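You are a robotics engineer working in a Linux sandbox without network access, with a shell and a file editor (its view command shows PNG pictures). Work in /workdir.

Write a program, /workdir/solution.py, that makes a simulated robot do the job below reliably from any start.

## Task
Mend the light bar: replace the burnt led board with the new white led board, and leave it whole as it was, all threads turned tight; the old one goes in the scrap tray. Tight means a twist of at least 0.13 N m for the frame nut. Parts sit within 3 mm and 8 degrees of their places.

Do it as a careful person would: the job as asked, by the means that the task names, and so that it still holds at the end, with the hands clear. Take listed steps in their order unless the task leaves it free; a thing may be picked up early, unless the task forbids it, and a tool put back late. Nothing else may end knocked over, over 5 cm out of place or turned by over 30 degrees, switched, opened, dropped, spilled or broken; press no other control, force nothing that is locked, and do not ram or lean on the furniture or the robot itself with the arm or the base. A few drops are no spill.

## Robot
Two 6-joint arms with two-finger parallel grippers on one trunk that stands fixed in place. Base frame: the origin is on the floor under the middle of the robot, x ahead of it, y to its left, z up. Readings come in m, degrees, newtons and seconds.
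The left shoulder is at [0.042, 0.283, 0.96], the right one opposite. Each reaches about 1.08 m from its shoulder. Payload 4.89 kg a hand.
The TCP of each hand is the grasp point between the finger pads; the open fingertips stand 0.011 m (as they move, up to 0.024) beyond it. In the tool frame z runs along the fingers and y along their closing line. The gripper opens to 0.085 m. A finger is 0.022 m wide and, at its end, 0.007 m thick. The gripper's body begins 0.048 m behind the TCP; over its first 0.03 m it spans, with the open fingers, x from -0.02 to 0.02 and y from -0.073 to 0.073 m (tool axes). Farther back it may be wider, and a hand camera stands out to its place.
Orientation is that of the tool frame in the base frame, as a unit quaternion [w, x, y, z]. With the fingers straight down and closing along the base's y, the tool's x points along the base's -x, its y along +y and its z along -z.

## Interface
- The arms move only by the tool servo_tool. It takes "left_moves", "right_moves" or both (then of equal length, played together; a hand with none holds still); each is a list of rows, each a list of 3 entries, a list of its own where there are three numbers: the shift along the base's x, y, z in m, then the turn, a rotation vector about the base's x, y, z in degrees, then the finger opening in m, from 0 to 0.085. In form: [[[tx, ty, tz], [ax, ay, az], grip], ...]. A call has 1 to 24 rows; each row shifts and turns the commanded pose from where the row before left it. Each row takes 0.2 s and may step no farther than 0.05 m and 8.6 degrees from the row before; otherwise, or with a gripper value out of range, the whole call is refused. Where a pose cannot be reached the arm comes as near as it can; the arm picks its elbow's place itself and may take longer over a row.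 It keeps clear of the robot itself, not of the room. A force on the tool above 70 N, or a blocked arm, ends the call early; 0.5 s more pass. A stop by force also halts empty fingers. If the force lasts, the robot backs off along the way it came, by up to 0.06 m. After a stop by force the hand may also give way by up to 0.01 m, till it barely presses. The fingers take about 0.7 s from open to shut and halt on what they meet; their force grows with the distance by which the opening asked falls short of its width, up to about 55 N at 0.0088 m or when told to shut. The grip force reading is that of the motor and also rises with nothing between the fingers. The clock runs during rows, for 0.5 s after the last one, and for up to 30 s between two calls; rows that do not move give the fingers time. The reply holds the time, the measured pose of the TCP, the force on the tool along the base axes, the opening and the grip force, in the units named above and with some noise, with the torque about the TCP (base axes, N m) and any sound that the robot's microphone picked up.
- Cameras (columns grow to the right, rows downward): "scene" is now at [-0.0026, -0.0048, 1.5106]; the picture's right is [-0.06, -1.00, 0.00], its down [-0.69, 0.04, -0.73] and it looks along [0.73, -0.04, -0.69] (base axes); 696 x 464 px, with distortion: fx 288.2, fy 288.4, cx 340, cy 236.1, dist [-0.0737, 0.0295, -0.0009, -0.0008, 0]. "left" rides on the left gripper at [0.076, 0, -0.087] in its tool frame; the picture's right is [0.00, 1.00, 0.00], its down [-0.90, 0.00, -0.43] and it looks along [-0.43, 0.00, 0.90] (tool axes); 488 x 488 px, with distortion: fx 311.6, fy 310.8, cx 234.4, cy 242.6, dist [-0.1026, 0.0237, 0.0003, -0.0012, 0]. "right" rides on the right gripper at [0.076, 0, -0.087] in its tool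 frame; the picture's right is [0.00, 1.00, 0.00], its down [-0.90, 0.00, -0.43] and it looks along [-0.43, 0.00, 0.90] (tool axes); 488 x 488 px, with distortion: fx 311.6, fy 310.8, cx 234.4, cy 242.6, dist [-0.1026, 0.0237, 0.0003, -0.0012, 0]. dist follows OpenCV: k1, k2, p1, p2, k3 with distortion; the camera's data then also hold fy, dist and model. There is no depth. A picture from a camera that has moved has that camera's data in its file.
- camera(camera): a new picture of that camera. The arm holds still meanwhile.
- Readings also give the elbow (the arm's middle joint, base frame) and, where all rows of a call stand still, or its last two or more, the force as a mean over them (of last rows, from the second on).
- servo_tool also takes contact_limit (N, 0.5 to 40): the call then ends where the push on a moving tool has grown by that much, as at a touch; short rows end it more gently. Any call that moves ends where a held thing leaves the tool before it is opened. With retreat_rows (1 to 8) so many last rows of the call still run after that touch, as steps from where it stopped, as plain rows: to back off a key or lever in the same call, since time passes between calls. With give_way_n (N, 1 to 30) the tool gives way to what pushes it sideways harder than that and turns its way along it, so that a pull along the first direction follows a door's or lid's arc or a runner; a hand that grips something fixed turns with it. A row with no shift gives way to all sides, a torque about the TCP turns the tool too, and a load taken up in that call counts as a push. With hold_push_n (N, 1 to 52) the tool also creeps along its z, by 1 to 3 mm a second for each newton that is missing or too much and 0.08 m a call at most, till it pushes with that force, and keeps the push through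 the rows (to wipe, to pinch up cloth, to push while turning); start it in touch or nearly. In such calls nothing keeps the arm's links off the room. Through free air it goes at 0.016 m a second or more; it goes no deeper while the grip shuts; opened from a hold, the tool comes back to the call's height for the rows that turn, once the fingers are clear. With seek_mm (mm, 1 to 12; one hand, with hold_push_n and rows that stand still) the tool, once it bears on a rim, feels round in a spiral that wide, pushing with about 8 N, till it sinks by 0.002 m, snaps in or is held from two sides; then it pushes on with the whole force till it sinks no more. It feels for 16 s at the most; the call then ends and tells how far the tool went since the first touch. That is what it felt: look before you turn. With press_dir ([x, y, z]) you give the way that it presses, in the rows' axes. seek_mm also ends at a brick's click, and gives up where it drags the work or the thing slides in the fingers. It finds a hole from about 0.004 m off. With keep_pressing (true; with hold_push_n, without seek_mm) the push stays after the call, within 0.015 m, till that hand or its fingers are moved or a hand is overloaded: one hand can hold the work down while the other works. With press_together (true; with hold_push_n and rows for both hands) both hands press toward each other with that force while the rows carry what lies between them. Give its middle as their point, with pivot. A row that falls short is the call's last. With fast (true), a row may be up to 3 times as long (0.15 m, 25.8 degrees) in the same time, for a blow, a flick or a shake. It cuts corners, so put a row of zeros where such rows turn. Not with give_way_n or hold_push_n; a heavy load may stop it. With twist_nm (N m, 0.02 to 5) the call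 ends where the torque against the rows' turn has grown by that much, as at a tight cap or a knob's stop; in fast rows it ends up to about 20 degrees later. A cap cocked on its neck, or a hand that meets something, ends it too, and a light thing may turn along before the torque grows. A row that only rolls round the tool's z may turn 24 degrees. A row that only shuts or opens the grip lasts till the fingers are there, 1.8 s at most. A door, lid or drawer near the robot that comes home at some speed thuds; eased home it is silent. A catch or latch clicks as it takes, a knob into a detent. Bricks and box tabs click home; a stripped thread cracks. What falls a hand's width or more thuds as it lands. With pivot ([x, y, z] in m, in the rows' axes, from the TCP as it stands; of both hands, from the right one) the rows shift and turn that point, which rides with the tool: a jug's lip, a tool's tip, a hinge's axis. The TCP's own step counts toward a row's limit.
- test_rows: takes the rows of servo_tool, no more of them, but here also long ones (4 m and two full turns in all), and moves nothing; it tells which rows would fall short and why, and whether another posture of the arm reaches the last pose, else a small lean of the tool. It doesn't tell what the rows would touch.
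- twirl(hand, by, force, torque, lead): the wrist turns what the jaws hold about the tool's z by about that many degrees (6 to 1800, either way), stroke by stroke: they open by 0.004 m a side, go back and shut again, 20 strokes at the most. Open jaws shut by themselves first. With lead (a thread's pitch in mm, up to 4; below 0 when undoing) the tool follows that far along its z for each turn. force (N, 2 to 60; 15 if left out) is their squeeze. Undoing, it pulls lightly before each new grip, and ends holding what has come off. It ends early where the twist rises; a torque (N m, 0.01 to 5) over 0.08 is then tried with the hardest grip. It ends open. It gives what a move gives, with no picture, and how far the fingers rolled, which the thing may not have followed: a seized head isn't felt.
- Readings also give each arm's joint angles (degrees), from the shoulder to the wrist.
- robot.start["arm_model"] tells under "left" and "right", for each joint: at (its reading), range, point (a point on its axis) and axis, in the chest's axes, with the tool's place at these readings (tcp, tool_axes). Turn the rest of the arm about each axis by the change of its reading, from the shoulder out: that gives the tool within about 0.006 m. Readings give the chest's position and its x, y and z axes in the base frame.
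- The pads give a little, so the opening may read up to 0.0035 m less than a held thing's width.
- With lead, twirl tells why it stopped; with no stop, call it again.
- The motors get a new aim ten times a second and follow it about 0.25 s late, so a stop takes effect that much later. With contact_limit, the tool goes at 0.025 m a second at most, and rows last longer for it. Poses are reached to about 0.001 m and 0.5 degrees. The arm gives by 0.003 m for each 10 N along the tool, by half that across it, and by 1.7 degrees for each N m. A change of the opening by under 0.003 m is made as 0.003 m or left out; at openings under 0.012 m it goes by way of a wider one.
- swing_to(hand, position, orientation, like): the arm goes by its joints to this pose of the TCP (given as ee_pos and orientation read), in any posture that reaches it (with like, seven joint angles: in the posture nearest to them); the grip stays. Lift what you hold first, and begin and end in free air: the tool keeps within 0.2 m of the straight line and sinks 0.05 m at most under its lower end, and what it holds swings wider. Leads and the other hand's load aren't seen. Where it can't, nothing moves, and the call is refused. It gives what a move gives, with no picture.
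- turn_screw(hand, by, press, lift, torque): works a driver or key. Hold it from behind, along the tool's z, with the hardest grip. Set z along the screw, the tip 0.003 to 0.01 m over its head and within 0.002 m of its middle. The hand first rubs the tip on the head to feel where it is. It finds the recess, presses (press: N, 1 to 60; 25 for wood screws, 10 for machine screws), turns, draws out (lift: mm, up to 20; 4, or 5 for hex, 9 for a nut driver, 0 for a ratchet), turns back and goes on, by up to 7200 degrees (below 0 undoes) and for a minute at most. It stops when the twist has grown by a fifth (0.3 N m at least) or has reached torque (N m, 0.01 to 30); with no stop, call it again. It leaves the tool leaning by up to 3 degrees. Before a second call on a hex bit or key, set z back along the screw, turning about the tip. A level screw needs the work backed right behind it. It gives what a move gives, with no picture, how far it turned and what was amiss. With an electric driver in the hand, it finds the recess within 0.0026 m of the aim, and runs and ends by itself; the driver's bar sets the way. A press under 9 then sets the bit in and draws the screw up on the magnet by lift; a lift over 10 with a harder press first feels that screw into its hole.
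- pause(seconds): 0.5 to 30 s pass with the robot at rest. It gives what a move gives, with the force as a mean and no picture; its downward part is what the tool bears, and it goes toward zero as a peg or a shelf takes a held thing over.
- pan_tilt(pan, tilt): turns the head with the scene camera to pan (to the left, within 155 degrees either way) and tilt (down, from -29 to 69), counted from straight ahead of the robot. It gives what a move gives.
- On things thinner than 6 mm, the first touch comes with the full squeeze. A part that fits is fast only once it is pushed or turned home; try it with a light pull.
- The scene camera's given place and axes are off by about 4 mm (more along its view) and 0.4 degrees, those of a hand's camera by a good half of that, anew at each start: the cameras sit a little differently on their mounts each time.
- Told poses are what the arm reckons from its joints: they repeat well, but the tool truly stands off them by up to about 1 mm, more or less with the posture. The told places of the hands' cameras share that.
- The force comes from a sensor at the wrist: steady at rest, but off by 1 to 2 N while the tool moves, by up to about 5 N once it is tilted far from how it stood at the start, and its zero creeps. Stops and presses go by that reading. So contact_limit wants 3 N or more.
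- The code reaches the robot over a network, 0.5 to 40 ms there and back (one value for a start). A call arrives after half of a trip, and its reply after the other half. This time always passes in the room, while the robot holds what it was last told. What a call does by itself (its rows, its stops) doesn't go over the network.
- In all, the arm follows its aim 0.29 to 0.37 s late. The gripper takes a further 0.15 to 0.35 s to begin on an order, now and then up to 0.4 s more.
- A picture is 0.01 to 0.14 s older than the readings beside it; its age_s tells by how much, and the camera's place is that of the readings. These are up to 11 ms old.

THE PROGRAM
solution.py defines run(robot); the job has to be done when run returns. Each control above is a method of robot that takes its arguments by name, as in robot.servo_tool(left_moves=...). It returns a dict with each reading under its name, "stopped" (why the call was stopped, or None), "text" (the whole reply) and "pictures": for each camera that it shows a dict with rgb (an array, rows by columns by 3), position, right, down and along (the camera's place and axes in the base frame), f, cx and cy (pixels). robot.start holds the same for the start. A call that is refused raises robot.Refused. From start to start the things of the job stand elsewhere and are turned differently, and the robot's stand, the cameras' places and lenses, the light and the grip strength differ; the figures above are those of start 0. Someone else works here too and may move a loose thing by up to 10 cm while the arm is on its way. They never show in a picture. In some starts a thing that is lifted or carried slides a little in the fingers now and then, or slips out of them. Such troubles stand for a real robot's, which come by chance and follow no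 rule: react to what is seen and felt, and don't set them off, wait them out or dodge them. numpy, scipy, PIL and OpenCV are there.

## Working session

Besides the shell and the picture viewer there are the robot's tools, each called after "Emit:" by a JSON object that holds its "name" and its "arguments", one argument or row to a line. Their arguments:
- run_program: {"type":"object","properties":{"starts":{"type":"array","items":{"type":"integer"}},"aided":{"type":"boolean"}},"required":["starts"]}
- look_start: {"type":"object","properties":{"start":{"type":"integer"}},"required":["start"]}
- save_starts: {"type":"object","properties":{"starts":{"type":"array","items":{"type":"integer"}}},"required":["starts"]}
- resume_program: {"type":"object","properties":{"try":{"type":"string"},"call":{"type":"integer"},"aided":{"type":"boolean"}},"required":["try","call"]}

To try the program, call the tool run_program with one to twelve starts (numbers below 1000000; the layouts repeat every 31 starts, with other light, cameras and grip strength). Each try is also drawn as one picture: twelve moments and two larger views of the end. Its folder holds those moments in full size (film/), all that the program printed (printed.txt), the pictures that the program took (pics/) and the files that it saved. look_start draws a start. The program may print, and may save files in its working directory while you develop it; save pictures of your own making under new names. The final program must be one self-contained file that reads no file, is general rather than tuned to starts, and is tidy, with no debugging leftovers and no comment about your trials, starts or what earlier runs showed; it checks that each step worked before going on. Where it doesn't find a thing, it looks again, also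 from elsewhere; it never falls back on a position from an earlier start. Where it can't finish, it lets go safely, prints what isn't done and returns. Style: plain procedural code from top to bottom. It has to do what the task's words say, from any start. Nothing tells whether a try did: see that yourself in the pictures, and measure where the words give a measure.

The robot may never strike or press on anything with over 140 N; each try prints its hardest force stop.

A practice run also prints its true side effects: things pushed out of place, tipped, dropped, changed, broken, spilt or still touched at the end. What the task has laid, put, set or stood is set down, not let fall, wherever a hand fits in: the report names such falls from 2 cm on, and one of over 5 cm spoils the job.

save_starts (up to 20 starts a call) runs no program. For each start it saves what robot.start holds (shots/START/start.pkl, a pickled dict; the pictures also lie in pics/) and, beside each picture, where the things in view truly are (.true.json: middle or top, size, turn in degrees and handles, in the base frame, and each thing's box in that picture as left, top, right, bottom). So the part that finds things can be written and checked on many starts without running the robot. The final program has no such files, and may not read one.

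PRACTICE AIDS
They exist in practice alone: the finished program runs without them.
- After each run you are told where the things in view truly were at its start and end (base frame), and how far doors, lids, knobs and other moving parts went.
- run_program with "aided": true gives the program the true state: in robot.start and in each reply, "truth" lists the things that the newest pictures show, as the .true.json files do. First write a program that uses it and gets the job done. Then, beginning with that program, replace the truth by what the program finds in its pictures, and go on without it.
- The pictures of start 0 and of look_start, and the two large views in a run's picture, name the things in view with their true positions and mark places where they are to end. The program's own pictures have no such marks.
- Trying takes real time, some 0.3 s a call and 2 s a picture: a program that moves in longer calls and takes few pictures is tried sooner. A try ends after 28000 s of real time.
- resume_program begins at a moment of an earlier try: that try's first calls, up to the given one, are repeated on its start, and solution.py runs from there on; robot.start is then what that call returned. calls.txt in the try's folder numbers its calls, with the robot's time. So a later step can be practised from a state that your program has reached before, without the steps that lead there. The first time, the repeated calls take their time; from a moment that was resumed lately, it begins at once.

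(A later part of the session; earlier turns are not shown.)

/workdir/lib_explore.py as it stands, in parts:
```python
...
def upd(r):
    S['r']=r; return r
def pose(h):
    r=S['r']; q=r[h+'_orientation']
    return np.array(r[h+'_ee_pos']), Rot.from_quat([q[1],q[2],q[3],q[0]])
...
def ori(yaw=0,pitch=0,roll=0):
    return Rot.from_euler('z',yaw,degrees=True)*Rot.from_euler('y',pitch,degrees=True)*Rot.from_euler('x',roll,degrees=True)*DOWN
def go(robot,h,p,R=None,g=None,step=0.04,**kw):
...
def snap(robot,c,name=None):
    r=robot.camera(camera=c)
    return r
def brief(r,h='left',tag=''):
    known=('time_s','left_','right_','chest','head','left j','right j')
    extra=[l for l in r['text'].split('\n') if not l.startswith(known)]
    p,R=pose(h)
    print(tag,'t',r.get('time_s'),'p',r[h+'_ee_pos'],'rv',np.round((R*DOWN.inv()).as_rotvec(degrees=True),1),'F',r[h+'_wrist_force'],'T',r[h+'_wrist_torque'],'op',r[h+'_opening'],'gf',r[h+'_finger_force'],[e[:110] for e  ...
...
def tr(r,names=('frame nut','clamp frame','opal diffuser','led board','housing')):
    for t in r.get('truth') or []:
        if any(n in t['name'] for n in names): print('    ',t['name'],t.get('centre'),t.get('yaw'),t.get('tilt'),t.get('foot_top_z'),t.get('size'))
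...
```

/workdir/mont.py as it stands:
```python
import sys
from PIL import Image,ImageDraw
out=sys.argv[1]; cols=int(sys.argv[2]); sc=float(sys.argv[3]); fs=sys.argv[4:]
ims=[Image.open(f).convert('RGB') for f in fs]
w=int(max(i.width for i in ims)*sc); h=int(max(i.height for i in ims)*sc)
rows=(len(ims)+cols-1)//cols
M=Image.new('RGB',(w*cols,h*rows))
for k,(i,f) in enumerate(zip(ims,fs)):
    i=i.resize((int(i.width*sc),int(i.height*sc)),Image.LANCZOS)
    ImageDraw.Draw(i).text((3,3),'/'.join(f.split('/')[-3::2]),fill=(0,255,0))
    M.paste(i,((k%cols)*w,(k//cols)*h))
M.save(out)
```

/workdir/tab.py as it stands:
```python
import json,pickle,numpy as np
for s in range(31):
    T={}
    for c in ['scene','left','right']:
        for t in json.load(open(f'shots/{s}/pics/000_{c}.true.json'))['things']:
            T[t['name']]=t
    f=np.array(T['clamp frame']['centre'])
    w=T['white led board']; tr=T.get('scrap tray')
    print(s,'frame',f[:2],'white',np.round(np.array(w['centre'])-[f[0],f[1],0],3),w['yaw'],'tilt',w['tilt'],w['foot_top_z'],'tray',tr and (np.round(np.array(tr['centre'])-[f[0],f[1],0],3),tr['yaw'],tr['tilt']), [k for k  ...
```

```bash
cd /workdir; head -16 runs/011_start0/printed.txt | cut -c1-220; cat runs/011_start0/calls.txt | tail -14
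```

```text
 t 634.7 p [0.8191, 0.1759, 0.8407] rv [-0.3 -0.2  0. ] F [0.6, 0.3, -0.6] T [-0.04, 0.07, -0.01] op 0.0207 gf 20.9 []
     frame nut [0.819, 0.176, 0.813] 88.0 1 [0.803, 0.824] [0.021, 0.02, 0.021]
     frame nut [0.84, 0.31, 0.77] 90.0 0 [0.76, 0.781] [0.021, 0.02, 0.021]
 t 636.2 p [0.8191, 0.1758, 0.8352] rv [-0.3 -0.2  0. ] F [0.0, 0.1, 0.1] T [0.03, 0.0, 0.01] op 0.0207 gf 21.6 ['stopped in row 5 (left hand): the force on the tool changed by as much as was asked; the commanded pose no
     frame nut [0.819, 0.176, 0.808] 88.0 0 [0.797, 0.818] [0.021, 0.02, 0.021]
     frame nut [0.84, 0.31, 0.77] 90.0 0 [0.76, 0.781] [0.021, 0.02, 0.021]
twirl t 703.5 p [0.8197, 0.176, 0.8337] rv [   0.3    0.8 -159.4] F [-0.2, -0.3, -0.7] T [0.04, -0.04, 0.0] op 0.0316 gf 0.1 ['fingers rolled: 1060.0', 'strokes: 7']
     frame nut [0.819, 0.175, 0.806] 108.0 0 [0.795, 0.816] [0.021, 0.02, 0.021]
     frame nut [0.84, 0.31, 0.77] 90.0 0 [0.76, 0.781] [0.021, 0.02, 0.021]
twirl t 769.7 p [0.8202, 0.1755, 0.8319] rv [   0.8    0.2 -160. ] F [0.2, 0.1, -0.4] T [0.0, 0.02, -0.01] op 0.0316 gf 0.0 ['fingers rolled: 900.0', 'strokes: 6']
     frame nut [0.82, 0.176, 0.804] -74.0 0 [0.793, 0.814] [0.021, 0.02, 0.021]
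     frame nut [0.84, 0.31, 0.77] 90.0 0 [0.76, 0.781] [0.021, 0.02, 0.021]
twirl t 793.6 p [0.8202, 0.1752, 0.8317] rv [  0.5   0.1 -71. ] F [-0.1, -0.3, -0.5] T [0.05, -0.02, -0.02] op 0.032 gf 0.0 ['fingers rolled: 79.0', 'strokes: 3', 'stopped: the twist at the wrist rose to the torque asked
     frame nut [0.82, 0.176, 0.803] -143.0 0 [0.793, 0.814] [0.021, 0.02, 0.021]
     frame nut [0.84, 0.31, 0.77] 90.0 0 [0.76, 0.781] [0.021, 0.02, 0.021]
time_s: 793.6
229 631.2 s servo_tool
230 632.0 s servo_tool
231 632.9 s servo_tool
232 633.8 s servo_tool
233 634.7 s servo_tool
234 634.7 s camera
235 636.2 s servo_tool
236 636.2 s camera
237 703.5 s twirl
238 703.5 s camera
239 769.7 s twirl
240 769.8 s camera
241 793.6 s twirl
242 793.6 s camera
```

```bash
cd /workdir
cat lib_explore.py > solution.py; cat >> solution.py <<'E'
def run(robot):
    upd(robot.start)
    T={t['name']:t for t in robot.start['truth']}
    fx,fy,_=T['clamp frame']['centre']
    w=np.array(T['white led board']['centre'])
    print(T['white led board'])
    h='right'
    for p,R in (([w[0]-0.06,w[1]-0.02,0.96],ori(0,0)),([w[0]-0.08,w[1]-0.08,0.90],ori(20,-20)),([w[0]-0.02,w[1]-0.10,0.93],ori(70,-10)),([w[0]-0.10,w[1]-0.0,0.85],ori(0,-35)),([w[0]-0.02,w[1]-0.12,0.86],ori(80,-35))):
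        r=go(robot,h,p,R); brief(r,h); tr(snap(robot,h),('led',))
    go(robot,h,[0.6,-0.35,1.0],ori(0))
    p,R=pose('left')
    d=np.array([fx,fy-0.086,0.85])-p
    r=robot.test_rows(left_moves=[[list(map(float,d)),[0,0,0],0.03]]); print(r['text'])
E
```

```text
(no output)
```

Emit:
{"name": "run_program", "arguments": {
  "starts": [12,43,13],
  "aided": true
}}

```text
start 12: the program ran to its end; ended at 14 s after 12 calls; force stops 0; side effects: none; picture: runs/012_start12/film.png
truly, at the start (base frame, m): white led board middle [0.904, -0.063, 0.803], turned -111.0 degrees; opal diffuser middle [0.87, 0.09, 0.791], turned -90.0 degrees; clamp frame middle [0.87, 0.09, 0.788], turned -90.0 degrees; frame nut middle [0.87, 0.176, 0.803], turned -90.0 degrees; frame nut middle [0.87, 0.004, 0.803], turned -90.0 degrees; lightbar scrap top [0.872, -0.165, 0.764], turned -90.0 degrees
truly, at the end (base frame, m): white led board middle [0.904, -0.063, 0.803], turned -111.0 degrees; opal diffuser middle [0.87, 0.09, 0.791], turned -90.0 degrees; clamp frame middle [0.87, 0.09, 0.788], turned -90.0 degrees; frame nut middle [0.87, 0.176, 0.803], turned -90.0 degrees; frame nut middle [0.87, 0.004, 0.803], turned -90.0 degrees; lightbar scrap top [0.872, -0.165, 0.764], turned -90.0 degrees; scrap tray middle [0.872, -0.165, 0.773], turned -90.0 degrees
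truly, parts that move: touch panel turns from 21 (shut) to 50 (open) degrees: 20.7 at the start, 20.7 to 20.7 on the way, 20.7 at the end
{'name': 'white led board', 'centre': [0.904, -0.063, 0.803], 'size': [0.134, 0.04, 0.013], 'yaw': -111.0, 'tilt': 56, 'foot_top_z': [0.754, 0.852]}
 t 2.7 p [0.8442, -0.0827, 0.9598] rv [0.  0.2 0.1] F [-0.1, 0.1, 0.5] T [0.0, -0.02, -0.01] op 0.0851 gf 0.1 []
     white led board [0.904, -0.063, 0.803] -111.0 56 [0.754, 0.852] [0.134, 0.04, 0.013]
 t 4.1 p [0.8242, -0.1434, 0.9006] rv [  3.8 -20.   19.7] F [0.9, -0.7, 0.7] T [0.09, 0.17, 0.05] op 0.0851 gf 0.0 []
     white led board [0.904, -0.063, 0.803] -111.0 56 [0.754, 0.852] [0.134, 0.04, 0.013]
 t 6.1 p [0.8834, -0.1632, 0.9304] rv [ 6. -9. 70.] F [0.6, 0.0, 0.4] T [-0.03, 0.09, 0.0] op 0.0851 gf 0.0 []
     white led board [0.904, -0.063, 0.803] -111.0 56 [0.754, 0.852] [0.134, 0.04, 0.013]
 t 8.8 p [0.8048, -0.0636, 0.85] rv [  0.  -34.8  -0.2] F [1.0, -0.7, 0.6] T [0.1, 0.18, 0.07] op 0.0851 gf 0.0 []
     white led board [0.904, -0.063, 0.803] -111.0 56 [0.754, 0.852] [0.134, 0.04, 0.013]
 t 11.6 p [0.8835, -0.1831, 0.8603] rv [ 24.2 -29.2  77.4] F [2.6, 0.5, 0.6] T [-0.12, 0.3, 0.19] op 0.0851 gf 0.1 []
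     white led board [0.904, -0.063, 0.803] -111.0 56 [0.754, 0.852] [0.134, 0.04, 0.013]
every row is in reach

start 43: the program ran to its end; ended at 15 s after 12 calls; force stops 0; side effects: none; picture: runs/012_start43/film.png
truly, at the start (base frame, m): white led board middle [0.904, -0.063, 0.803], turned -111.0 degrees; opal diffuser middle [0.87, 0.09, 0.791], turned -90.0 degrees; clamp frame middle [0.87, 0.09, 0.788], turned -90.0 degrees; frame nut middle [0.87, 0.176, 0.803], turned -90.0 degrees; frame nut middle [0.87, 0.004, 0.803], turned -90.0 degrees; lightbar scrap top [0.872, -0.165, 0.764], turned -90.0 degrees; scrap tray middle [0.872, -0.165, 0.773], turned -90.0 degrees; light bar board middle [0.825, 0.09, 0.759], turned -90.0 degrees; light bar housing middle [0.87, 0.09, 0.779], turned -90.0 degrees
truly, at the end (base frame, m): white led board middle [0.904, -0.063, 0.803], turned -111.0 degrees; opal diffuser middle [0.87, 0.09, 0.791], turned -90.0 degrees; clamp frame middle [0.87, 0.09, 0.788], turned -90.0 degrees; frame nut middle [0.87, 0.176, 0.803], turned -90.0 degrees; frame nut middle [0.87, 0.004, 0.803], turned -90.0 degrees; lightbar scrap top [0.872, -0.165, 0.764], turned -90.0 degrees; scrap tray middle [0.872, -0.165, 0.773], turned -90.0 degrees; light bar board middle [0.825, 0.09, 0.759], turned -90.0 degrees; light bar housing middle [0.87, 0.09, 0.779], turned -90.0 degrees
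truly, parts that move: touch panel turns from 21 (shut) to 50 (open) degrees: 20.7 at the start, 20.7 to 20.7 on the way, 20.7 at the end
{'name': 'white led board', 'centre': [0.904, -0.063, 0.803], 'size': [0.134, 0.04, 0.013], 'yaw': -111.0, 'tilt': 56, 'foot_top_z': [0.754, 0.852]}
 t 2.4 p [0.8441, -0.0824, 0.9593] rv [-0.1  0.1  0. ] F [-0.3, -0.4, 0.2] T [0.08, -0.07, 0.02] op 0.0851 gf 0.0 []
     white led board [0.904, -0.063, 0.803] -111.0 56 [0.754, 0.852] [0.134, 0.04, 0.013]
 t 4.0 p [0.8241, -0.1433, 0.9004] rv [  3.6 -19.9  19.8] F [-0.8, -0.4, -0.5] T [0.03, -0.13, 0.02] op 0.0851 gf 0.0 []
     white led board [0.904, -0.063, 0.803] -111.0 56 [0.754, 0.852] [0.134, 0.04, 0.013]
 t 6.2 p [0.8839, -0.1631, 0.9299] rv [ 6.2 -8.7 69.8] F [-0.2, 0.5, 0.2] T [-0.08, -0.06, -0.04] op 0.0851 gf 0.1 []
     white led board [0.904, -0.063, 0.803] -111.0 56 [0.754, 0.852] [0.134, 0.04, 0.013]
 t 9.0 p [0.8045, -0.0633, 0.8502] rv [  0.2 -35.   -0.1] F [0.1, -1.8, -0.5] T [0.15, -0.07, 0.16] op 0.0851 gf 0.1 []
     white led board [0.904, -0.063, 0.803] -111.0 56 [0.754, 0.852] [0.134, 0.04, 0.013]
 t 11.9 p [0.8831, -0.1833, 0.8607] rv [ 24.1 -28.9  77.6] F [-0.9, 0.6, -0.4] T [-0.02, -0.15, -0.09] op 0.0851 gf 0.0 []
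     white led board [0.904, -0.063, 0.803] -111.0 56 [0.754, 0.852] [0.134, 0.04, 0.013]
every row is in reach

start 13: the program ran to its end; ended at 13 s after 12 calls; force stops 0; side effects: none; picture: runs/012_start13/film.png
truly, at the start (base frame, m): white led board middle [0.826, -0.188, 0.772], turned 88.0 degrees; opal diffuser middle [0.92, 0.14, 0.791], turned -90.0 degrees; clamp frame middle [0.92, 0.14, 0.788], turned -90.0 degrees; frame nut middle [0.92, 0.226, 0.803], turned -90.0 degrees; frame nut middle [0.92, 0.054, 0.803], turned -90.0 degrees; lightbar scrap top [0.818, 0.015, 0.764], turned 84.0 degrees; scrap tray middle [0.818, 0.015, 0.773], turned 84.0 degrees
truly, at the end (base frame, m): white led board middle [0.826, -0.188, 0.772], turned 88.0 degrees; opal diffuser middle [0.92, 0.14, 0.791], turned -90.0 degrees; clamp frame middle [0.92, 0.14, 0.788], turned -90.0 degrees; frame nut middle [0.92, 0.226, 0.803], turned -90.0 degrees; frame nut middle [0.92, 0.054, 0.803], turned -90.0 degrees; lightbar scrap top [0.818, 0.015, 0.764], turned 84.0 degrees
truly, parts that move: right clamp knob turns from 0 (shut) to 120 (open) degrees: 0 at the start, 0 to 0 on the way, 0 at the end; touch panel turns from 21 (shut) to 50 (open) degrees: 20.7 at the start, 20.7 to 20.7 on the way, 20.7 at the end
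{'name': 'white led board', 'centre': [0.826, -0.188, 0.772], 'size': [0.134, 0.04, 0.013], 'yaw': 88.0, 'tilt': 7, 'foot_top_z': [0.757, 0.786]}
 t 1.5 p [0.7665, -0.2078, 0.9599] rv [0.  0.1 0. ] F [-0.2, 0.1, -0.3] T [-0.01, -0.05, -0.01] op 0.0851 gf 0.1 []
     white led board [0.826, -0.188, 0.772] 88.0 7 [0.757, 0.786] [0.134, 0.04, 0.013]
 t 2.9 p [0.7464, -0.2682, 0.9002] rv [  3.7 -19.9  19.9] F [-0.5, 0.7, 0.2] T [-0.13, -0.07, -0.03] op 0.0851 gf 0.1 []
     white led board [0.826, -0.188, 0.772] 88.0 7 [0.757, 0.786] [0.134, 0.04, 0.013]
 t 4.9 p [0.8051, -0.2879, 0.9296] rv [ 6.  -8.9 69.7] F [-0.6, 0.6, -0.5] T [-0.1, -0.09, -0.03] op 0.0851 gf 0.1 []
     white led board [0.826, -0.188, 0.772] 88.0 7 [0.757, 0.786] [0.134, 0.04, 0.013]
 t 7.6 p [0.726, -0.1879, 0.8505] rv [  0.  -34.9  -0.1] F [-0.3, -0.7, 1.1] T [0.06, -0.01, 0.06] op 0.0851 gf 0.1 []
     white led board [0.826, -0.188, 0.772] 88.0 7 [0.757, 0.786] [0.134, 0.04, 0.013]
 t 10.4 p [0.8064, -0.3077, 0.8603] rv [ 24.4 -29.3  77.5] F [0.4, 0.4, -0.7] T [0.0, 0.04, 0.03] op 0.0851 gf 0.0 []
     white led board [0.826, -0.188, 0.772] 88.0 7 [0.757, 0.786] [0.134, 0.04, 0.013]
left hand would fall short: row 1 (row 1: joint 3 at its end (1 is at the shoulder); short by 0.021 m and 0.0 degrees; no clear posture reaches the last pose from here; it does with the tool turned by [0.0, -30.0, 0.0] degrees about the base axes)
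```

```bash
cd /workdir; P=runs/012_start12/pics; L=($(ls $P/*.png | grep -v 000_)); python3 mont.py a.png 3 1.2 ${L[@]} $(ls runs/012_start13/pics/*.png | grep -v 000_ | head -1)
```

```text
(no output)
```

View /workdir/a.png

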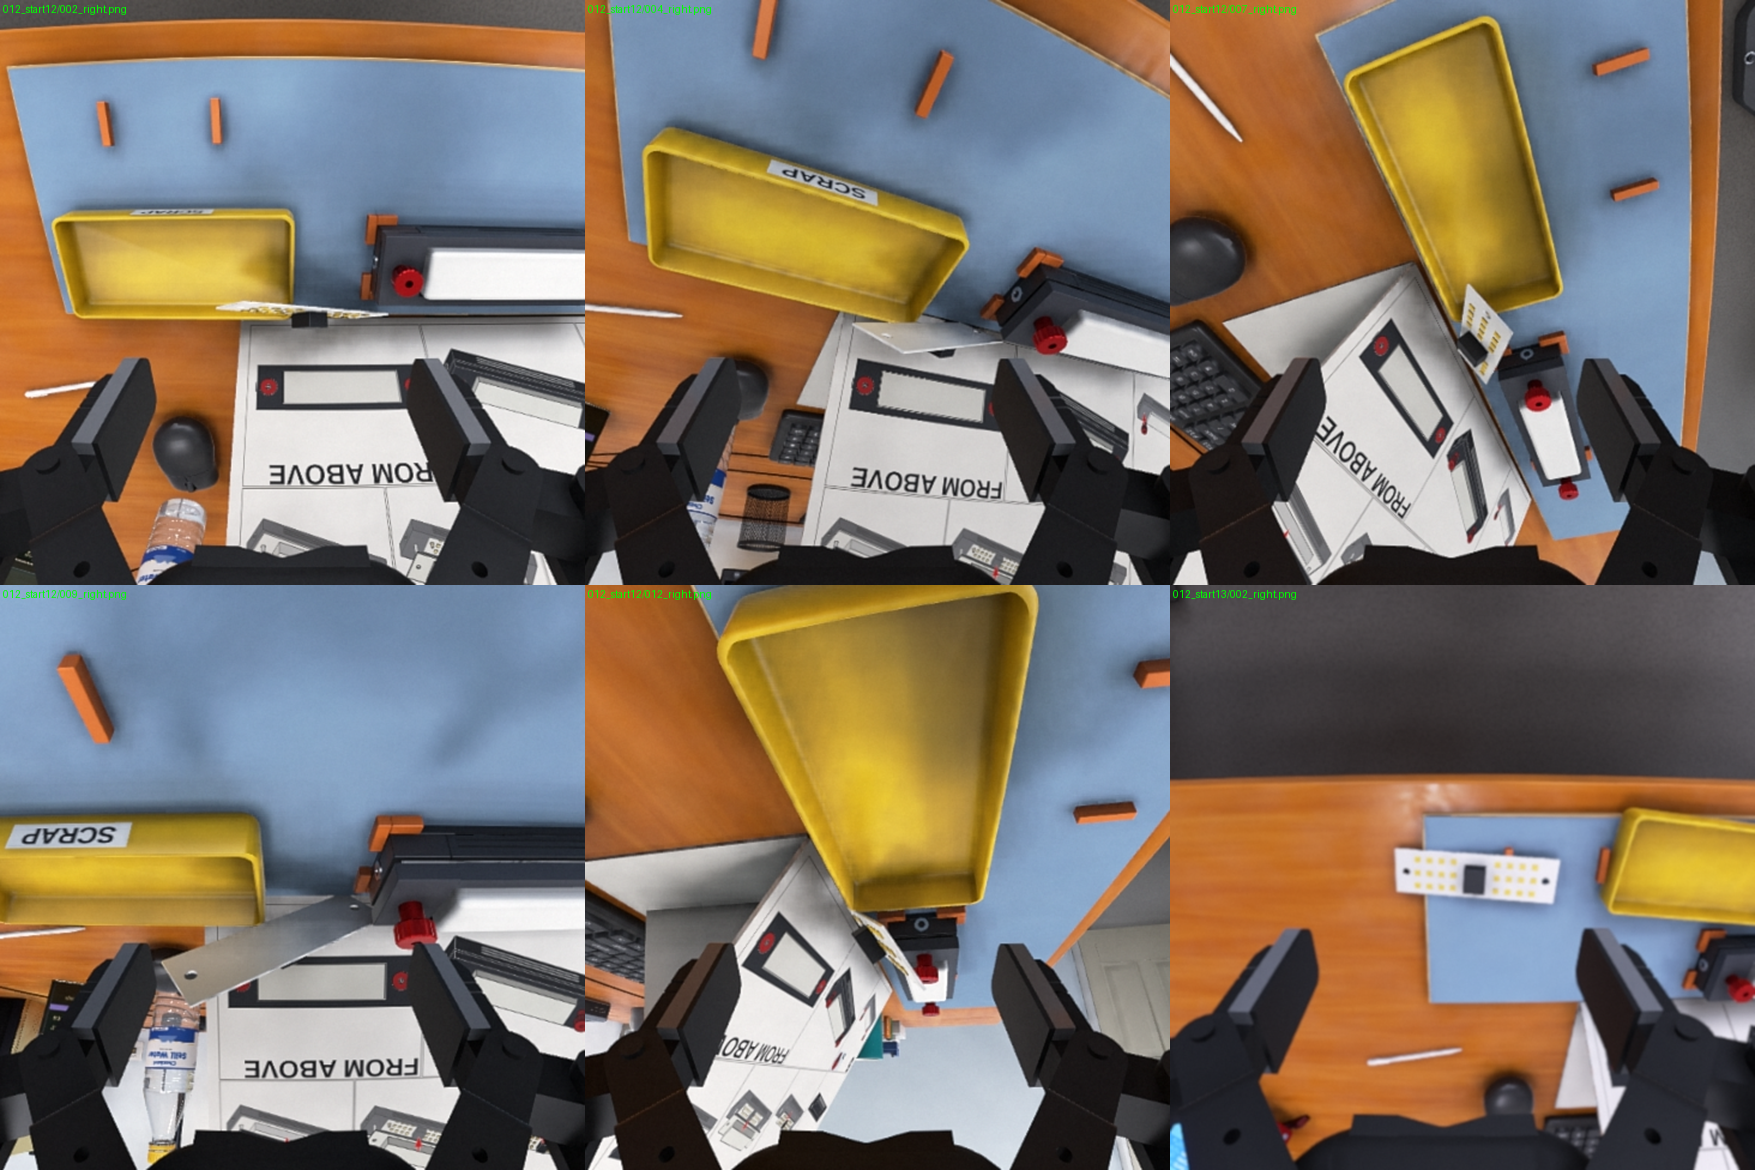

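```bash
cd /workdir
cat > lib2.py <<'E'
import numpy as np
from scipy.spatial.transform import Rotation as Rot
S={}
DOWN=Rot.from_quat([0,1,0,0])
def ori(yaw=0,pitch=0,roll=0):
    return Rot.from_euler('z',yaw,degrees=True)*Rot.from_euler('y',pitch,degrees=True)*Rot.from_euler('x',roll,degrees=True)*DOWN
def pose(h):
    r=S['r']; q=r[h+'_orientation']
    return np.array(r[h+'_ee_pos']), Rot.from_quat([q[1],q[2],q[3],q[0]])
def init(robot):
    S['robot']=robot; S['r']=robot.start
    for h in ('left','right'):
        S[h]=pose(h); S['g'+h]=S['r'][h+'_opening'] if S['r'][h+'_finger_force']<5 else S['r'][h+'_opening']-0.005
        S['g'+h]=min(S['g'+h],0.085)
def follow(h,poses,g=None,**kw):
    if g is not None: S['g'+h]=g
    while poses:
        rows=[]; p0,R0=S[h]
        for p,R in poses[:24]:
            rows.append([(np.array(p)-p0).tolist(),(R*R0.inv()).as_rotvec(degrees=True).tolist(),float(S['g'+h])]); p0,R0=np.array(p),R
        r=S['r']=S['robot'].servo_tool(**{h+'_moves':rows},**kw)
        poses=poses[24:]
        if r['stopped']:
            S[h]=pose(h); break
        S[h]=(p0,R0)
    return r
def go(h,p,R=None,g=None,step=0.04,**kw):
    p0,R0=S[h]
    if R is None: R=R0
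    d=np.array(p)-p0; rv=(R*R0.inv()).as_rotvec(degrees=True)
    L=np.linalg.norm(d)
    n=int(max(1,np.ceil(L/step),np.ceil(np.linalg.norm(rv)/8)))
    fr=list(np.arange(1,n+1)/n)
    if L/n>0.005: fr=[f*(1-0.003/L) for f in fr]+[1]
    return follow(h,[(p0+d*f,Rot.from_rotvec(rv*f,degrees=True)*R0) for f in fr],g,**kw)
def grip(h,g,n=1): return follow(h,[S[h]]*n,g)
def snap(c): return S['robot'].camera(camera=c)
def brief(h,tag=''):
    r=S['r']; p,R=pose(h)
    print(tag,'t',r.get('time_s'),'p',r[h+'_ee_pos'],'err',np.round((p-S[h][0])*1000,1),np.round((R*S[h][1].inv()).as_rotvec(degrees=True),1),'F',r[h+'_wrist_force'],'T',r[h+'_wrist_torque'],'op',r[h+'_opening'],'gf',r[h+'_finger_force'],'el',r[h+'_joint angles'][3],(r['stopped'] or '')[:60])
def tr(r,names=('frame nut','clamp frame','opal diffuser','led board','housing'),near=None):
    for t in r.get('truth') or []:
        if any(n in t['name'] for n in names) and (near is None or np.linalg.norm(np.array(t['centre'][:2])-near[:2])<0.03): print('    ',t['name'],t.get('centre'),t.get('yaw'),t.get('tilt'),t.get('foot_top_z'))
E
cat lib2.py > solution.py; cat >> solution.py <<'E'
def at(H,psi,th):
    R=ori(psi,-th); return np.array(H)-R.apply([0,0,0.0244-0.004]),R
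def run(robot):
    init(robot)
    h='left'
    H=np.array([0.92,0.054,0.8095]); th=10; psi0=-15
    go('right',[0.55,-0.4,1.05])
    go(h,*at(H+[-0.02,0,0.05],psi0,th),g=0.03); brief(h)
    go(h,*at(H+[0,0,0.02],psi0-45,th)); brief(h)
    go(h,*at(H,psi0-45,th),step=0.003,contact_limit=4); brief(h)
    for k in range(28):
        grip(h,0.015)
        if k<2: brief(h,'shut')
        n=11
        follow(h,[at(H+[0,0,0.0002*(i+1)/n],psi0-45+90*(i+1)/n,th) for i in range(n)]); brief(h,'turned %d'%(k+1))
        H=H+[0,0,0.0002 if k<25 else 0]
        grip(h,0.029)
        follow(h,[at(H,psi0+45-90*(i+1)/n,th) for i in range(n)])
        if k%4==0 or k>19: tr(snap(h),('nut',),H)
E
```

```text
(no output)
```

Emit:
{"name": "run_program", "arguments": {
  "starts": [13],
  "aided": true
}}

```text
start 13: the program ran to its end; ended at 240 s after 129 calls; force stops 0; side effects: none; picture: runs/013_start13/film.png
truly, at the start (base frame, m): white led board middle [0.826, -0.188, 0.772], turned 88.0 degrees; opal diffuser middle [0.92, 0.14, 0.791], turned -90.0 degrees; clamp frame middle [0.92, 0.14, 0.788], turned -90.0 degrees; frame nut middle [0.92, 0.226, 0.803], turned -90.0 degrees; frame nut middle [0.92, 0.054, 0.803], turned -90.0 degrees; lightbar scrap top [0.818, 0.015, 0.764], turned 84.0 degrees; scrap tray middle [0.818, 0.015, 0.773], turned 84.0 degrees
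truly, at the end (base frame, m): white led board middle [0.826, -0.188, 0.772], turned 88.0 degrees; opal diffuser middle [0.92, 0.14, 0.791], turned -90.0 degrees; clamp frame middle [0.92, 0.14, 0.788], turned -90.0 degrees; frame nut middle [0.919, 0.226, 0.803], turned -90.0 degrees; frame nut middle [0.92, 0.054, 0.808], turned -96.0 degrees; lightbar scrap top [0.818, 0.015, 0.764], turned 84.0 degrees; light bar housing middle [0.92, 0.14, 0.779], turned -90.0 degrees; light bar board middle [0.875, 0.14, 0.759], turned -90.0 degrees; scrap tray middle [0.818, 0.015, 0.773], turned 84.0 degrees; light bar leaflet middle [1.076, 0.14, 0.883], turned -90.0 degrees; computer mouse middle [1.15, -0.135, 0.769], turned -84.0 degrees; stylus middle [1.066, -0.25, 0.753], turned -78.0 degrees; sticky notes middle [1.07, 0.41, 0.755], turned -97.0 degrees; water bottle middle [1.27, -0.16, 0.856], turned -90.0 degrees; lid middle [1.27, -0.16, 0.96], turned -90.0 degrees
 0.0199 gf 21.9 el 20.5 
turned 16 t 137.9 p [0.9168, 0.0527, 0.8295] err [-0.1  0.5 -3.3] [ 0.3 -0.  -0.2] F [0.0, 1.8, 0.1] T [0.12, -0.02, 0.0] op 0.0207 gf 24.8 el 19.7 
turned 17 t 146.0 p [0.9172, 0.0527, 0.8302] err [ 0.3  0.5 -2.8] [ 0.2 -0.1  0.3] F [-1.2, 1.6, 2.0] T [0.07, -0.08, -0.01] op 0.0199 gf 21.1 el 19.7 
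     frame nut [0.92, 0.054, 0.807] -5.0 0 [0.796, 0.817]
turned 18 t 154.1 p [0.9169, 0.0527, 0.8298] err [-0.   0.5 -3.4] [ 0.2 -0.1  0.3] F [-0.3, 1.7, 0.0] T [0.14, 0.02, 0.0] op 0.0207 gf 24.2 el 20.0 
turned 19 t 162.1 p [0.9167, 0.0526, 0.8302] err [-0.2  0.4 -3.2] [ 0.2 -0.2  0.3] F [-0.4, -1.2, 2.2] T [0.12, -0.1, -0.01] op 0.0199 gf 21.5 el 20.4 
turned 20 t 170.2 p [0.917, 0.0526, 0.8296] err [ 0.1  0.4 -4. ] [0.1 0.2 0.3] F [-0.1, 0.0, 0.2] T [0.07, -0.05, -0.01] op 0.0207 gf 24.2 el 19.6 
turned 21 t 178.3 p [0.9169, 0.0525, 0.8298] err [-0.   0.3 -4. ] [ 0.2 -0.1  0.1] F [-1.2, 1.9, 0.3] T [0.15, -0.07, 0.03] op 0.0199 gf 21.5 el 19.6 
     frame nut [0.919, 0.054, 0.808] -5.0 0 [0.797, 0.818]
turned 22 t 186.5 p [0.917, 0.0527, 0.8299] err [ 0.1  0.5 -4.1] [0.1 0.2 0. ] F [-0.5, 0.8, -0.1] T [0.18, -0.08, 0.0] op 0.0207 gf 24.9 el 19.2 
     frame nut [0.92, 0.054, 0.808] 86.0 0 [0.797, 0.818]
turned 23 t 194.6 p [0.9166, 0.0525, 0.83] err [-0.3  0.3 -4.2] [-0.3 -0.  -0.1] F [-0.7, -0.6, -0.7] T [0.12, -0.09, -0.01] op 0.0199 gf 20.9 el 20.7 
     frame nut [0.92, 0.054, 0.808] 175.0 0 [0.797, 0.818]
turned 24 t 202.9 p [0.9169, 0.0522, 0.8296] err [-0.  -0.  -4.8] [0. 0. 0.] F [-0.7, -0.2, -0.9] T [0.17, -0.1, 0.01] op 0.0207 gf 23.8 el 19.9 
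     frame nut [0.92, 0.054, 0.808] -95.0 0 [0.797, 0.818]
turned 25 t 211.2 p [0.9169, 0.0524, 0.8294] err [-0.   0.2 -5.2] [0.  0.  0.1] F [0.3, -0.4, -0.1] T [0.1, 0.02, 0.0] op 0.0199 gf 22.3 el 20.0 
     frame nut [0.92, 0.054, 0.808] -5.0 0 [0.797, 0.818]
turned 26 t 219.5 p [0.9172, 0.0524, 0.8298] err [ 0.3  0.2 -5. ] [ 0.2 -0.2  0.1] F [-0.6, -0.3, -0.7] T [0.16, -0.09, 0.01] op 0.0207 gf 24.5 el 20.2 
     frame nut [0.92, 0.054, 0.808] 85.0 0 [0.797, 0.818]
turned 27 t 227.7 p [0.9171, 0.0524, 0.8294] err [ 0.2  0.2 -5.4] [-0.1 -0.   0.1] F [-0.3, -1.7, -0.8] T [0.28, -0.05, 0.01] op 0.0199 gf 21.2 el 20.3 
     frame nut [0.92, 0.054, 0.808] 174.0 0 [0.797, 0.818]
turned 28 t 235.8 p [0.917, 0.0522, 0.8295] err [ 0.1 -0.  -5.3] [-0.1 -0.1  0. ] F [0.5, -0.6, -0.5] T [0.15, 0.05, 0.02] op 0.0207 gf 24.1 el 20.7 
     frame nut [0.92, 0.054, 0.808] -96.0 0 [0.797, 0.818]
```

```bash
cd /workdir; head -22 runs/013_start13/printed.txt | cut -c1-170; P=runs/013_start13/pics; L=($(ls $P/*.png | grep -v 000_)); python3 - ${L[0]} ${L[3]} ${L[-1]} <<'E'
import sys
from PIL import Image
M=Image.new('RGB',(1500,500))
for i,f in enumerate(sys.argv[1:]): M.paste(Image.open(f).crop((140,200,340,400)).resize((500,500),Image.LANCZOS),(500*i,0))
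M.save('a.png')
E
```

```text
 t 6.3 p [0.8966, 0.0555, 0.8797] err [0.  0.6 0.1] [-0.   0.  -0.2] F [0.0, -0.7, -0.2] T [0.13, -0.02, 0.02] op 0.03 gf 0.1 el 37.1 
 t 9.2 p [0.9181, 0.0577, 0.8501] err [-0.1  0.6  0.5] [-0.1 -0.1  0.1] F [0.9, -0.3, 0.3] T [0.06, 0.13, -0.01] op 0.03 gf 0.1 el 25.7 
 t 11.2 p [0.9184, 0.0568, 0.83] err [ 0.2 -0.3  0.4] [-0.1 -0.1  0.1] F [0.2, -0.3, 0.7] T [0.08, 0.04, 0.01] op 0.03 gf 0.0 el 27.0 
shut t 12.4 p [0.9183, 0.0569, 0.83] err [ 0.1 -0.2  0.4] [-0.1 -0.1  0.1] F [0.4, 0.1, 0.8] T [-0.01, -0.02, 0.02] op 0.0204 gf 24.9 el 27.1 
turned 1 t 15.2 p [0.9166, 0.0526, 0.8301] err [-0.3  0.4  0.3] [-0.1 -0.1  0. ] F [-0.1, -1.6, 2.8] T [0.19, -0.03, -0.01] op 0.0199 gf 23.5 el 21.0 
     frame nut [0.92, 0.054, 0.804] -6.0 0 [0.793, 0.814]
shut t 20.6 p [0.9186, 0.0569, 0.8298] err [ 0.4 -0.2  0. ] [-0.   0.1 -0.1] F [1.1, -0.9, -0.2] T [-0.08, 0.08, -0.01] op 0.0207 gf 28.8 el 26.5 
turned 2 t 23.4 p [0.917, 0.0529, 0.8301] err [0.1 0.7 0.1] [ 0.2 -0.   0. ] F [-1.9, 2.7, 2.9] T [0.09, -0.07, 0.0] op 0.0207 gf 29.0 el 20.1 
turned 3 t 31.9 p [0.9169, 0.0524, 0.8298] err [-0.   0.2 -0.4] [ 0.   0.2 -0.1] F [-1.0, -0.1, -0.4] T [0.17, -0.1, 0.01] op 0.0199 gf 22.1 el 19.8 
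turned 4 t 40.0 p [0.9169, 0.0525, 0.8301] err [-0.   0.3 -0.3] [0.2 0.3 0.2] F [-0.5, 1.4, 0.1] T [0.2, 0.01, 0.01] op 0.0207 gf 24.4 el 19.2 
turned 5 t 48.2 p [0.9168, 0.0528, 0.8296] err [-0.1  0.6 -1. ] [ 0.2 -0.1  0.4] F [-0.9, 1.8, -0.3] T [0.16, -0.04, 0.03] op 0.0199 gf 21.4 el 20.1 
     frame nut [0.919, 0.054, 0.804] -6.0 0 [0.794, 0.815]
turned 6 t 56.3 p [0.917, 0.0526, 0.83] err [ 0.1  0.4 -0.8] [-0.1  0.1 -0.1] F [-0.5, -0.4, 0.1] T [0.23, -0.01, 0.0] op 0.0207 gf 24.7 el 20.3 
turned 7 t 64.4 p [0.917, 0.0525, 0.8294] err [ 0.1  0.3 -1.6] [0.  0.1 0.1] F [0.7, 0.1, -0.3] T [0.17, 0.04, 0.0] op 0.0199 gf 21.8 el 19.5 
turned 8 t 72.7 p [0.9172, 0.0526, 0.8297] err [ 0.3  0.4 -1.5] [0.1 0.1 0.3] F [-0.7, 2.1, 0.2] T [0.13, 0.01, 0.02] op 0.0207 gf 24.4 el 19.4 
turned 9 t 80.7 p [0.9168, 0.0527, 0.83] err [-0.1  0.5 -1.4] [0.1 0.1 0.4] F [-1.4, 2.0, 2.1] T [0.1, -0.13, -0.01] op 0.0199 gf 21.2 el 19.5 
     frame nut [0.919, 0.054, 0.805] -5.0 0 [0.795, 0.816]
turned 10 t 88.8 p [0.9171, 0.0526, 0.8295] err [ 0.2  0.4 -2.1] [0. 0. 0.] F [-1.2, 1.3, 0.0] T [0.12, -0.08, 0.02] op 0.0207 gf 24.3 el 19.7 
turned 11 t 96.9 p [0.917, 0.0527, 0.8297] err [ 0.1  0.5 -2.1] [ 0.3 -0.   0.3] F [-1.2, 2.4, 0.1] T [0.02, -0.03, -0.02] op 0.0199 gf 22.0 el 19.6 
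turned 12 t 104.9 p [0.9166, 0.0523, 0.8295] err [-0.3  0.1 -2.5] [ 0.2 -0.  -0.1] F [-0.9, 0.6, 0.4] T [0.13, 0.0, 0.0] op 0.0207 gf 24.5 el 19.8 
turned 13 t 113.6 p [0.9167, 0.0523, 0.8298] err [-0.2  0.1 -2.4] [ 0.1  0.2 -0.1] F [-0.1, -0.6, 0.1] T [0.19, 0.0, 0.0] op 0.0199 gf 21.5 el 19.6 
     frame nut [0.92, 0.054, 0.806] -6.0 0 [0.795, 0.816]
```

View /workdir/a.png

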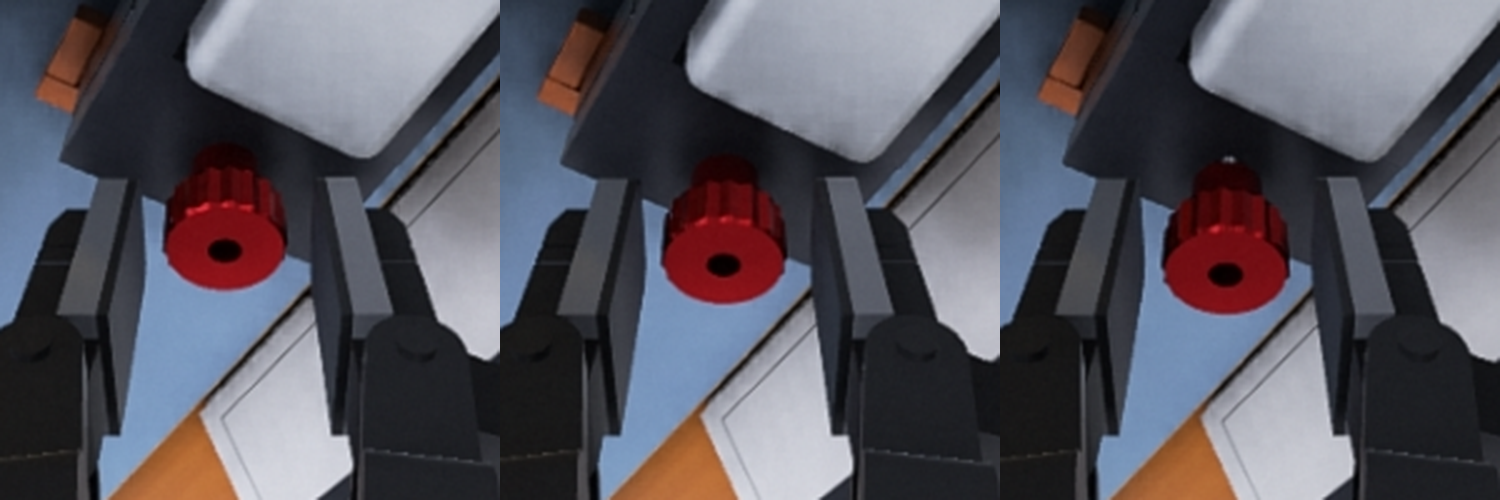

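```bash
cd /workdir; tail -2 runs/013_start13/calls.txt; python3 - <<'E'
s=open('lib2.py').read()
s=s.replace("rows.append([(np.array(p)-p0).tolist(),(R*R0.inv()).as_rotvec(degrees=True).tolist(),float(S['g'+h])]); p0,R0=np.array(p),R",
"d=np.round(np.array(p)-p0,4); a=np.round((R*R0.inv()).as_rotvec(degrees=True),1)\n            rows.append([d.tolist(),a.tolist(),float(S['g'+h])]); p0,R0=p0+d,Rot.from_rotvec(a,degrees=True)*R0")
s+='''def at(H,psi,th):
    R=ori(psi,-th); return np.array(H)-R.apply([0,0,0.0244-0.004]),R
'''
open('lib2.py','w').write(s)
E
cat lib2.py > solution.py; cat >> solution.py <<'E'
def run(robot):
    init(robot)
    h='left'
    H=np.array([0.92,0.054,0.8135]); th=10; psi0=-15
    go(h,*at(H,psi0-45,th),step=0.002); brief(h)
    grip(h,0.015)
    go(h,*at(H+[0,0,0.008],psi0-45,th),step=0.002); brief(h,'lift'); tr(snap(h),near=H); tr(snap(h),('housing',))
    for off in ([0.002,0],[0,0.0015],[0.001,0.0005]):
        o=np.array(off+[0])
        go(h,*at(H+o+[0,0,0.005],psi0-45,th),step=0.002)
        go(h,*at(H+o+[0,0,-0.004],psi0-45,th),step=0.001,contact_limit=3); brief(h,'down %s'%off); tr(snap(h),near=H)
    H=H+o
    H[2]=S[h][0][2]+S[h][1].apply([0,0,0.0204])[2]
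    n=11
    go(h,*at(H+[0,0,0.002],psi0-45,th),step=0.002)
    follow(h,[at(H+[0,0,0.002],psi0+45-90*(n-i-1)/n,th) for i in range(n)])
    go(h,*at(H+[0,0,-0.004],psi0+45,th),step=0.001,contact_limit=3); brief(h,'down')
    for k in range(26):
        grip(h,0.015)
        r=follow(h,[at(H+[0,0,-0.0002*(i+1)/n],psi0+45-90*(i+1)/n,th) for i in range(n)],twist_nm=0.08); brief(h,'turned %d'%(k+1))
        H=H+[0,0,-0.0002]
        if r['stopped']: break
        grip(h,0.029)
        follow(h,[at(H,psi0-45+90*(i+1)/n,th) for i in range(n)])
        if k<2 or k%6==0: tr(snap(h),('nut',),H)
    print(r['text']); tr(snap(h),('nut',),H)
E
```

```text
128 239.9 s servo_tool
129 239.9 s camera
```

Emit:
{"name": "resume_program", "arguments": {
  "try": "013_start13",
  "call": 128,
  "aided": true
}}

```text
start 13: the program ran to its end; ended at 448 s after 113 calls; force stops 0; side effects: lightbar nut1 is still touched; picture: runs/014_start13/film.png
truly, at the start (base frame, m): white led board middle [0.826, -0.188, 0.772], turned 88.0 degrees; opal diffuser middle [0.92, 0.14, 0.791], turned -90.0 degrees; clamp frame middle [0.92, 0.14, 0.788], turned -90.0 degrees; frame nut middle [0.92, 0.226, 0.803], turned -90.0 degrees; frame nut middle [0.92, 0.054, 0.803], turned -90.0 degrees; lightbar scrap top [0.818, 0.015, 0.764], turned 84.0 degrees; scrap tray middle [0.818, 0.015, 0.773], turned 84.0 degrees
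truly, at the end (base frame, m): white led board middle [0.826, -0.188, 0.772], turned 88.0 degrees; opal diffuser middle [0.921, 0.141, 0.791], turned -90.0 degrees; clamp frame middle [0.921, 0.141, 0.788], turned -90.0 degrees; frame nut middle [0.921, 0.227, 0.803], turned -90.0 degrees; frame nut middle [0.921, 0.055, 0.803], turned 113.0 degrees; lightbar scrap top [0.818, 0.015, 0.764], turned 84.0 degrees; light bar housing middle [0.921, 0.141, 0.779], turned -90.0 degrees; light bar board middle [0.875, 0.14, 0.759], turned -90.0 degrees; scrap tray middle [0.818, 0.015, 0.773], turned 84.0 degrees; light bar leaflet middle [1.076, 0.14, 0.883], turned -90.0 degrees; computer mouse middle [1.15, -0.135, 0.769], turned -84.0 degrees; stylus middle [1.066, -0.25, 0.753], turned -78.0 degrees; sticky notes middle [1.07, 0.41, 0.755], turned -97.0 degrees; water bottle middle [1.27, -0.16, 0.856], turned -90.0 degrees; lid middle [1.27, -0.16, 0.96], turned -90.0 degrees
 0.02, -0.03] op 0.0207 gf 24.6 el 25.3 
turned 15 t 380.6 p [0.9193, 0.0574, 0.8312] err [ 0.1 -0.2 -0.7] [-0.1  0.1  0.1] F [-0.7, -0.1, -0.9] T [0.07, -0.01, 0.01] op 0.0199 gf 21.7 el 25.9 
turned 16 t 389.0 p [0.9193, 0.058, 0.8314] err [ 0.1  0.4 -0.3] [-0.2  0.1  0.1] F [-0.5, -0.2, -0.8] T [-0.07, -0.03, 0.01] op 0.0207 gf 28.8 el 25.9 
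turned 17 t 397.1 p [0.9192, 0.0576, 0.8307] err [ 0.  -0.  -0.8] [-0.   0.1 -0. ] F [0.8, -2.8, 0.0] T [0.1, -0.02, 0.01] op 0.0199 gf 22.1 el 25.7 
turned 18 t 405.4 p [0.9194, 0.0574, 0.8313] err [ 0.2 -0.2 -0. ] [-0.2  0.  -0. ] F [-1.8, -2.9, -0.2] T [0.08, -0.1, 0.02] op 0.0207 gf 24.6 el 26.0 
turned 19 t 413.4 p [0.9192, 0.0575, 0.8307] err [ 0.  -0.1 -0.4] [-0.1  0.2 -0. ] F [0.7, 0.3, -1.0] T [0.04, 0.01, 0.0] op 0.0199 gf 22.1 el 25.7 
     frame nut [0.921, 0.054, 0.804] 84.0 0 [0.794, 0.815]
turned 20 t 421.5 p [0.9195, 0.0578, 0.8303] err [ 0.3  0.2 -0.6] [0.1 0.1 0.2] F [0.7, 0.1, -0.2] T [0.09, 0.04, -0.02] op 0.0207 gf 29.1 el 25.6 
turned 21 t 429.7 p [0.9194, 0.0577, 0.8305] err [ 0.2  0.1 -0.2] [-0.1 -0.   0. ] F [0.2, -2.6, -0.2] T [0.03, 0.01, 0.0] op 0.0199 gf 22.1 el 26.0 
turned 22 t 438.9 p [0.9194, 0.0579, 0.8306] err [0.2 0.3 0.1] [-0.2  0.3 -0. ] F [-1.2, 0.4, -0.2] T [0.01, 0.0, 0.01] op 0.0207 gf 24.4 el 25.4 
turned 23 t 448.0 p [0.9183, 0.0566, 0.8306] err [0. 0. 0.] [0. 0. 0.] F [0.0, -1.2, -0.5] T [0.02, 0.06, -0.12] op 0.0199 gf 21.9 el 31.1 stopped in row 9 (left hand): the torque grew by the amount 
time_s: 448.0
left_ee_pos: [0.9183, 0.0566, 0.8306]
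left_orientation: [0.083, 0.268, 0.959, -0.026]
left_wrist_force: [0.0, -1.2, -0.5]
left_wrist_torque: [0.02, 0.06, -0.12]
left_opening: 0.0199
left_finger_force: 21.9
left_joint angles: [13.8, 68.3, 0.0, 31.1, 108.9, 86.7, -17.2]
left_elbow: [0.4419, 0.3192, 1.1169]
right_ee_pos: [0.5501, -0.4004, 1.0503]
right_orientation: [0.0, 0.001, 1.0, 0.0]
right_wrist_force: [-0.6, 1.2, 0.0]
right_wrist_torque: [-0.19, -0.1, 0.0]
right_opening: 0.0851
right_finger_force: 0.0
right_joint angles: [-13.6, -1.3, 0.0, 104.9, 103.7, 90.0, -13.5]
right_elbow: [0.053, -0.4109, 1.385]
left joints allow a turn about the tool's z of: [150.0, -190.0]
chest position: [0.0, 0.0003, 0.9601]
chest axes: [[1.0, 0.0001, 0.0], [-0.0001, 1.0, 0.0], [0.0, 0.0, 1.0]]
head pan, tilt: [-0.8, 40.1]
stopped in row 9 (left hand): the torque grew by the amount asked; the commanded pose is now the measured one
     frame nut [0.921, 0.055, 0.803] 113.0 0 [0.793, 0.814]
```

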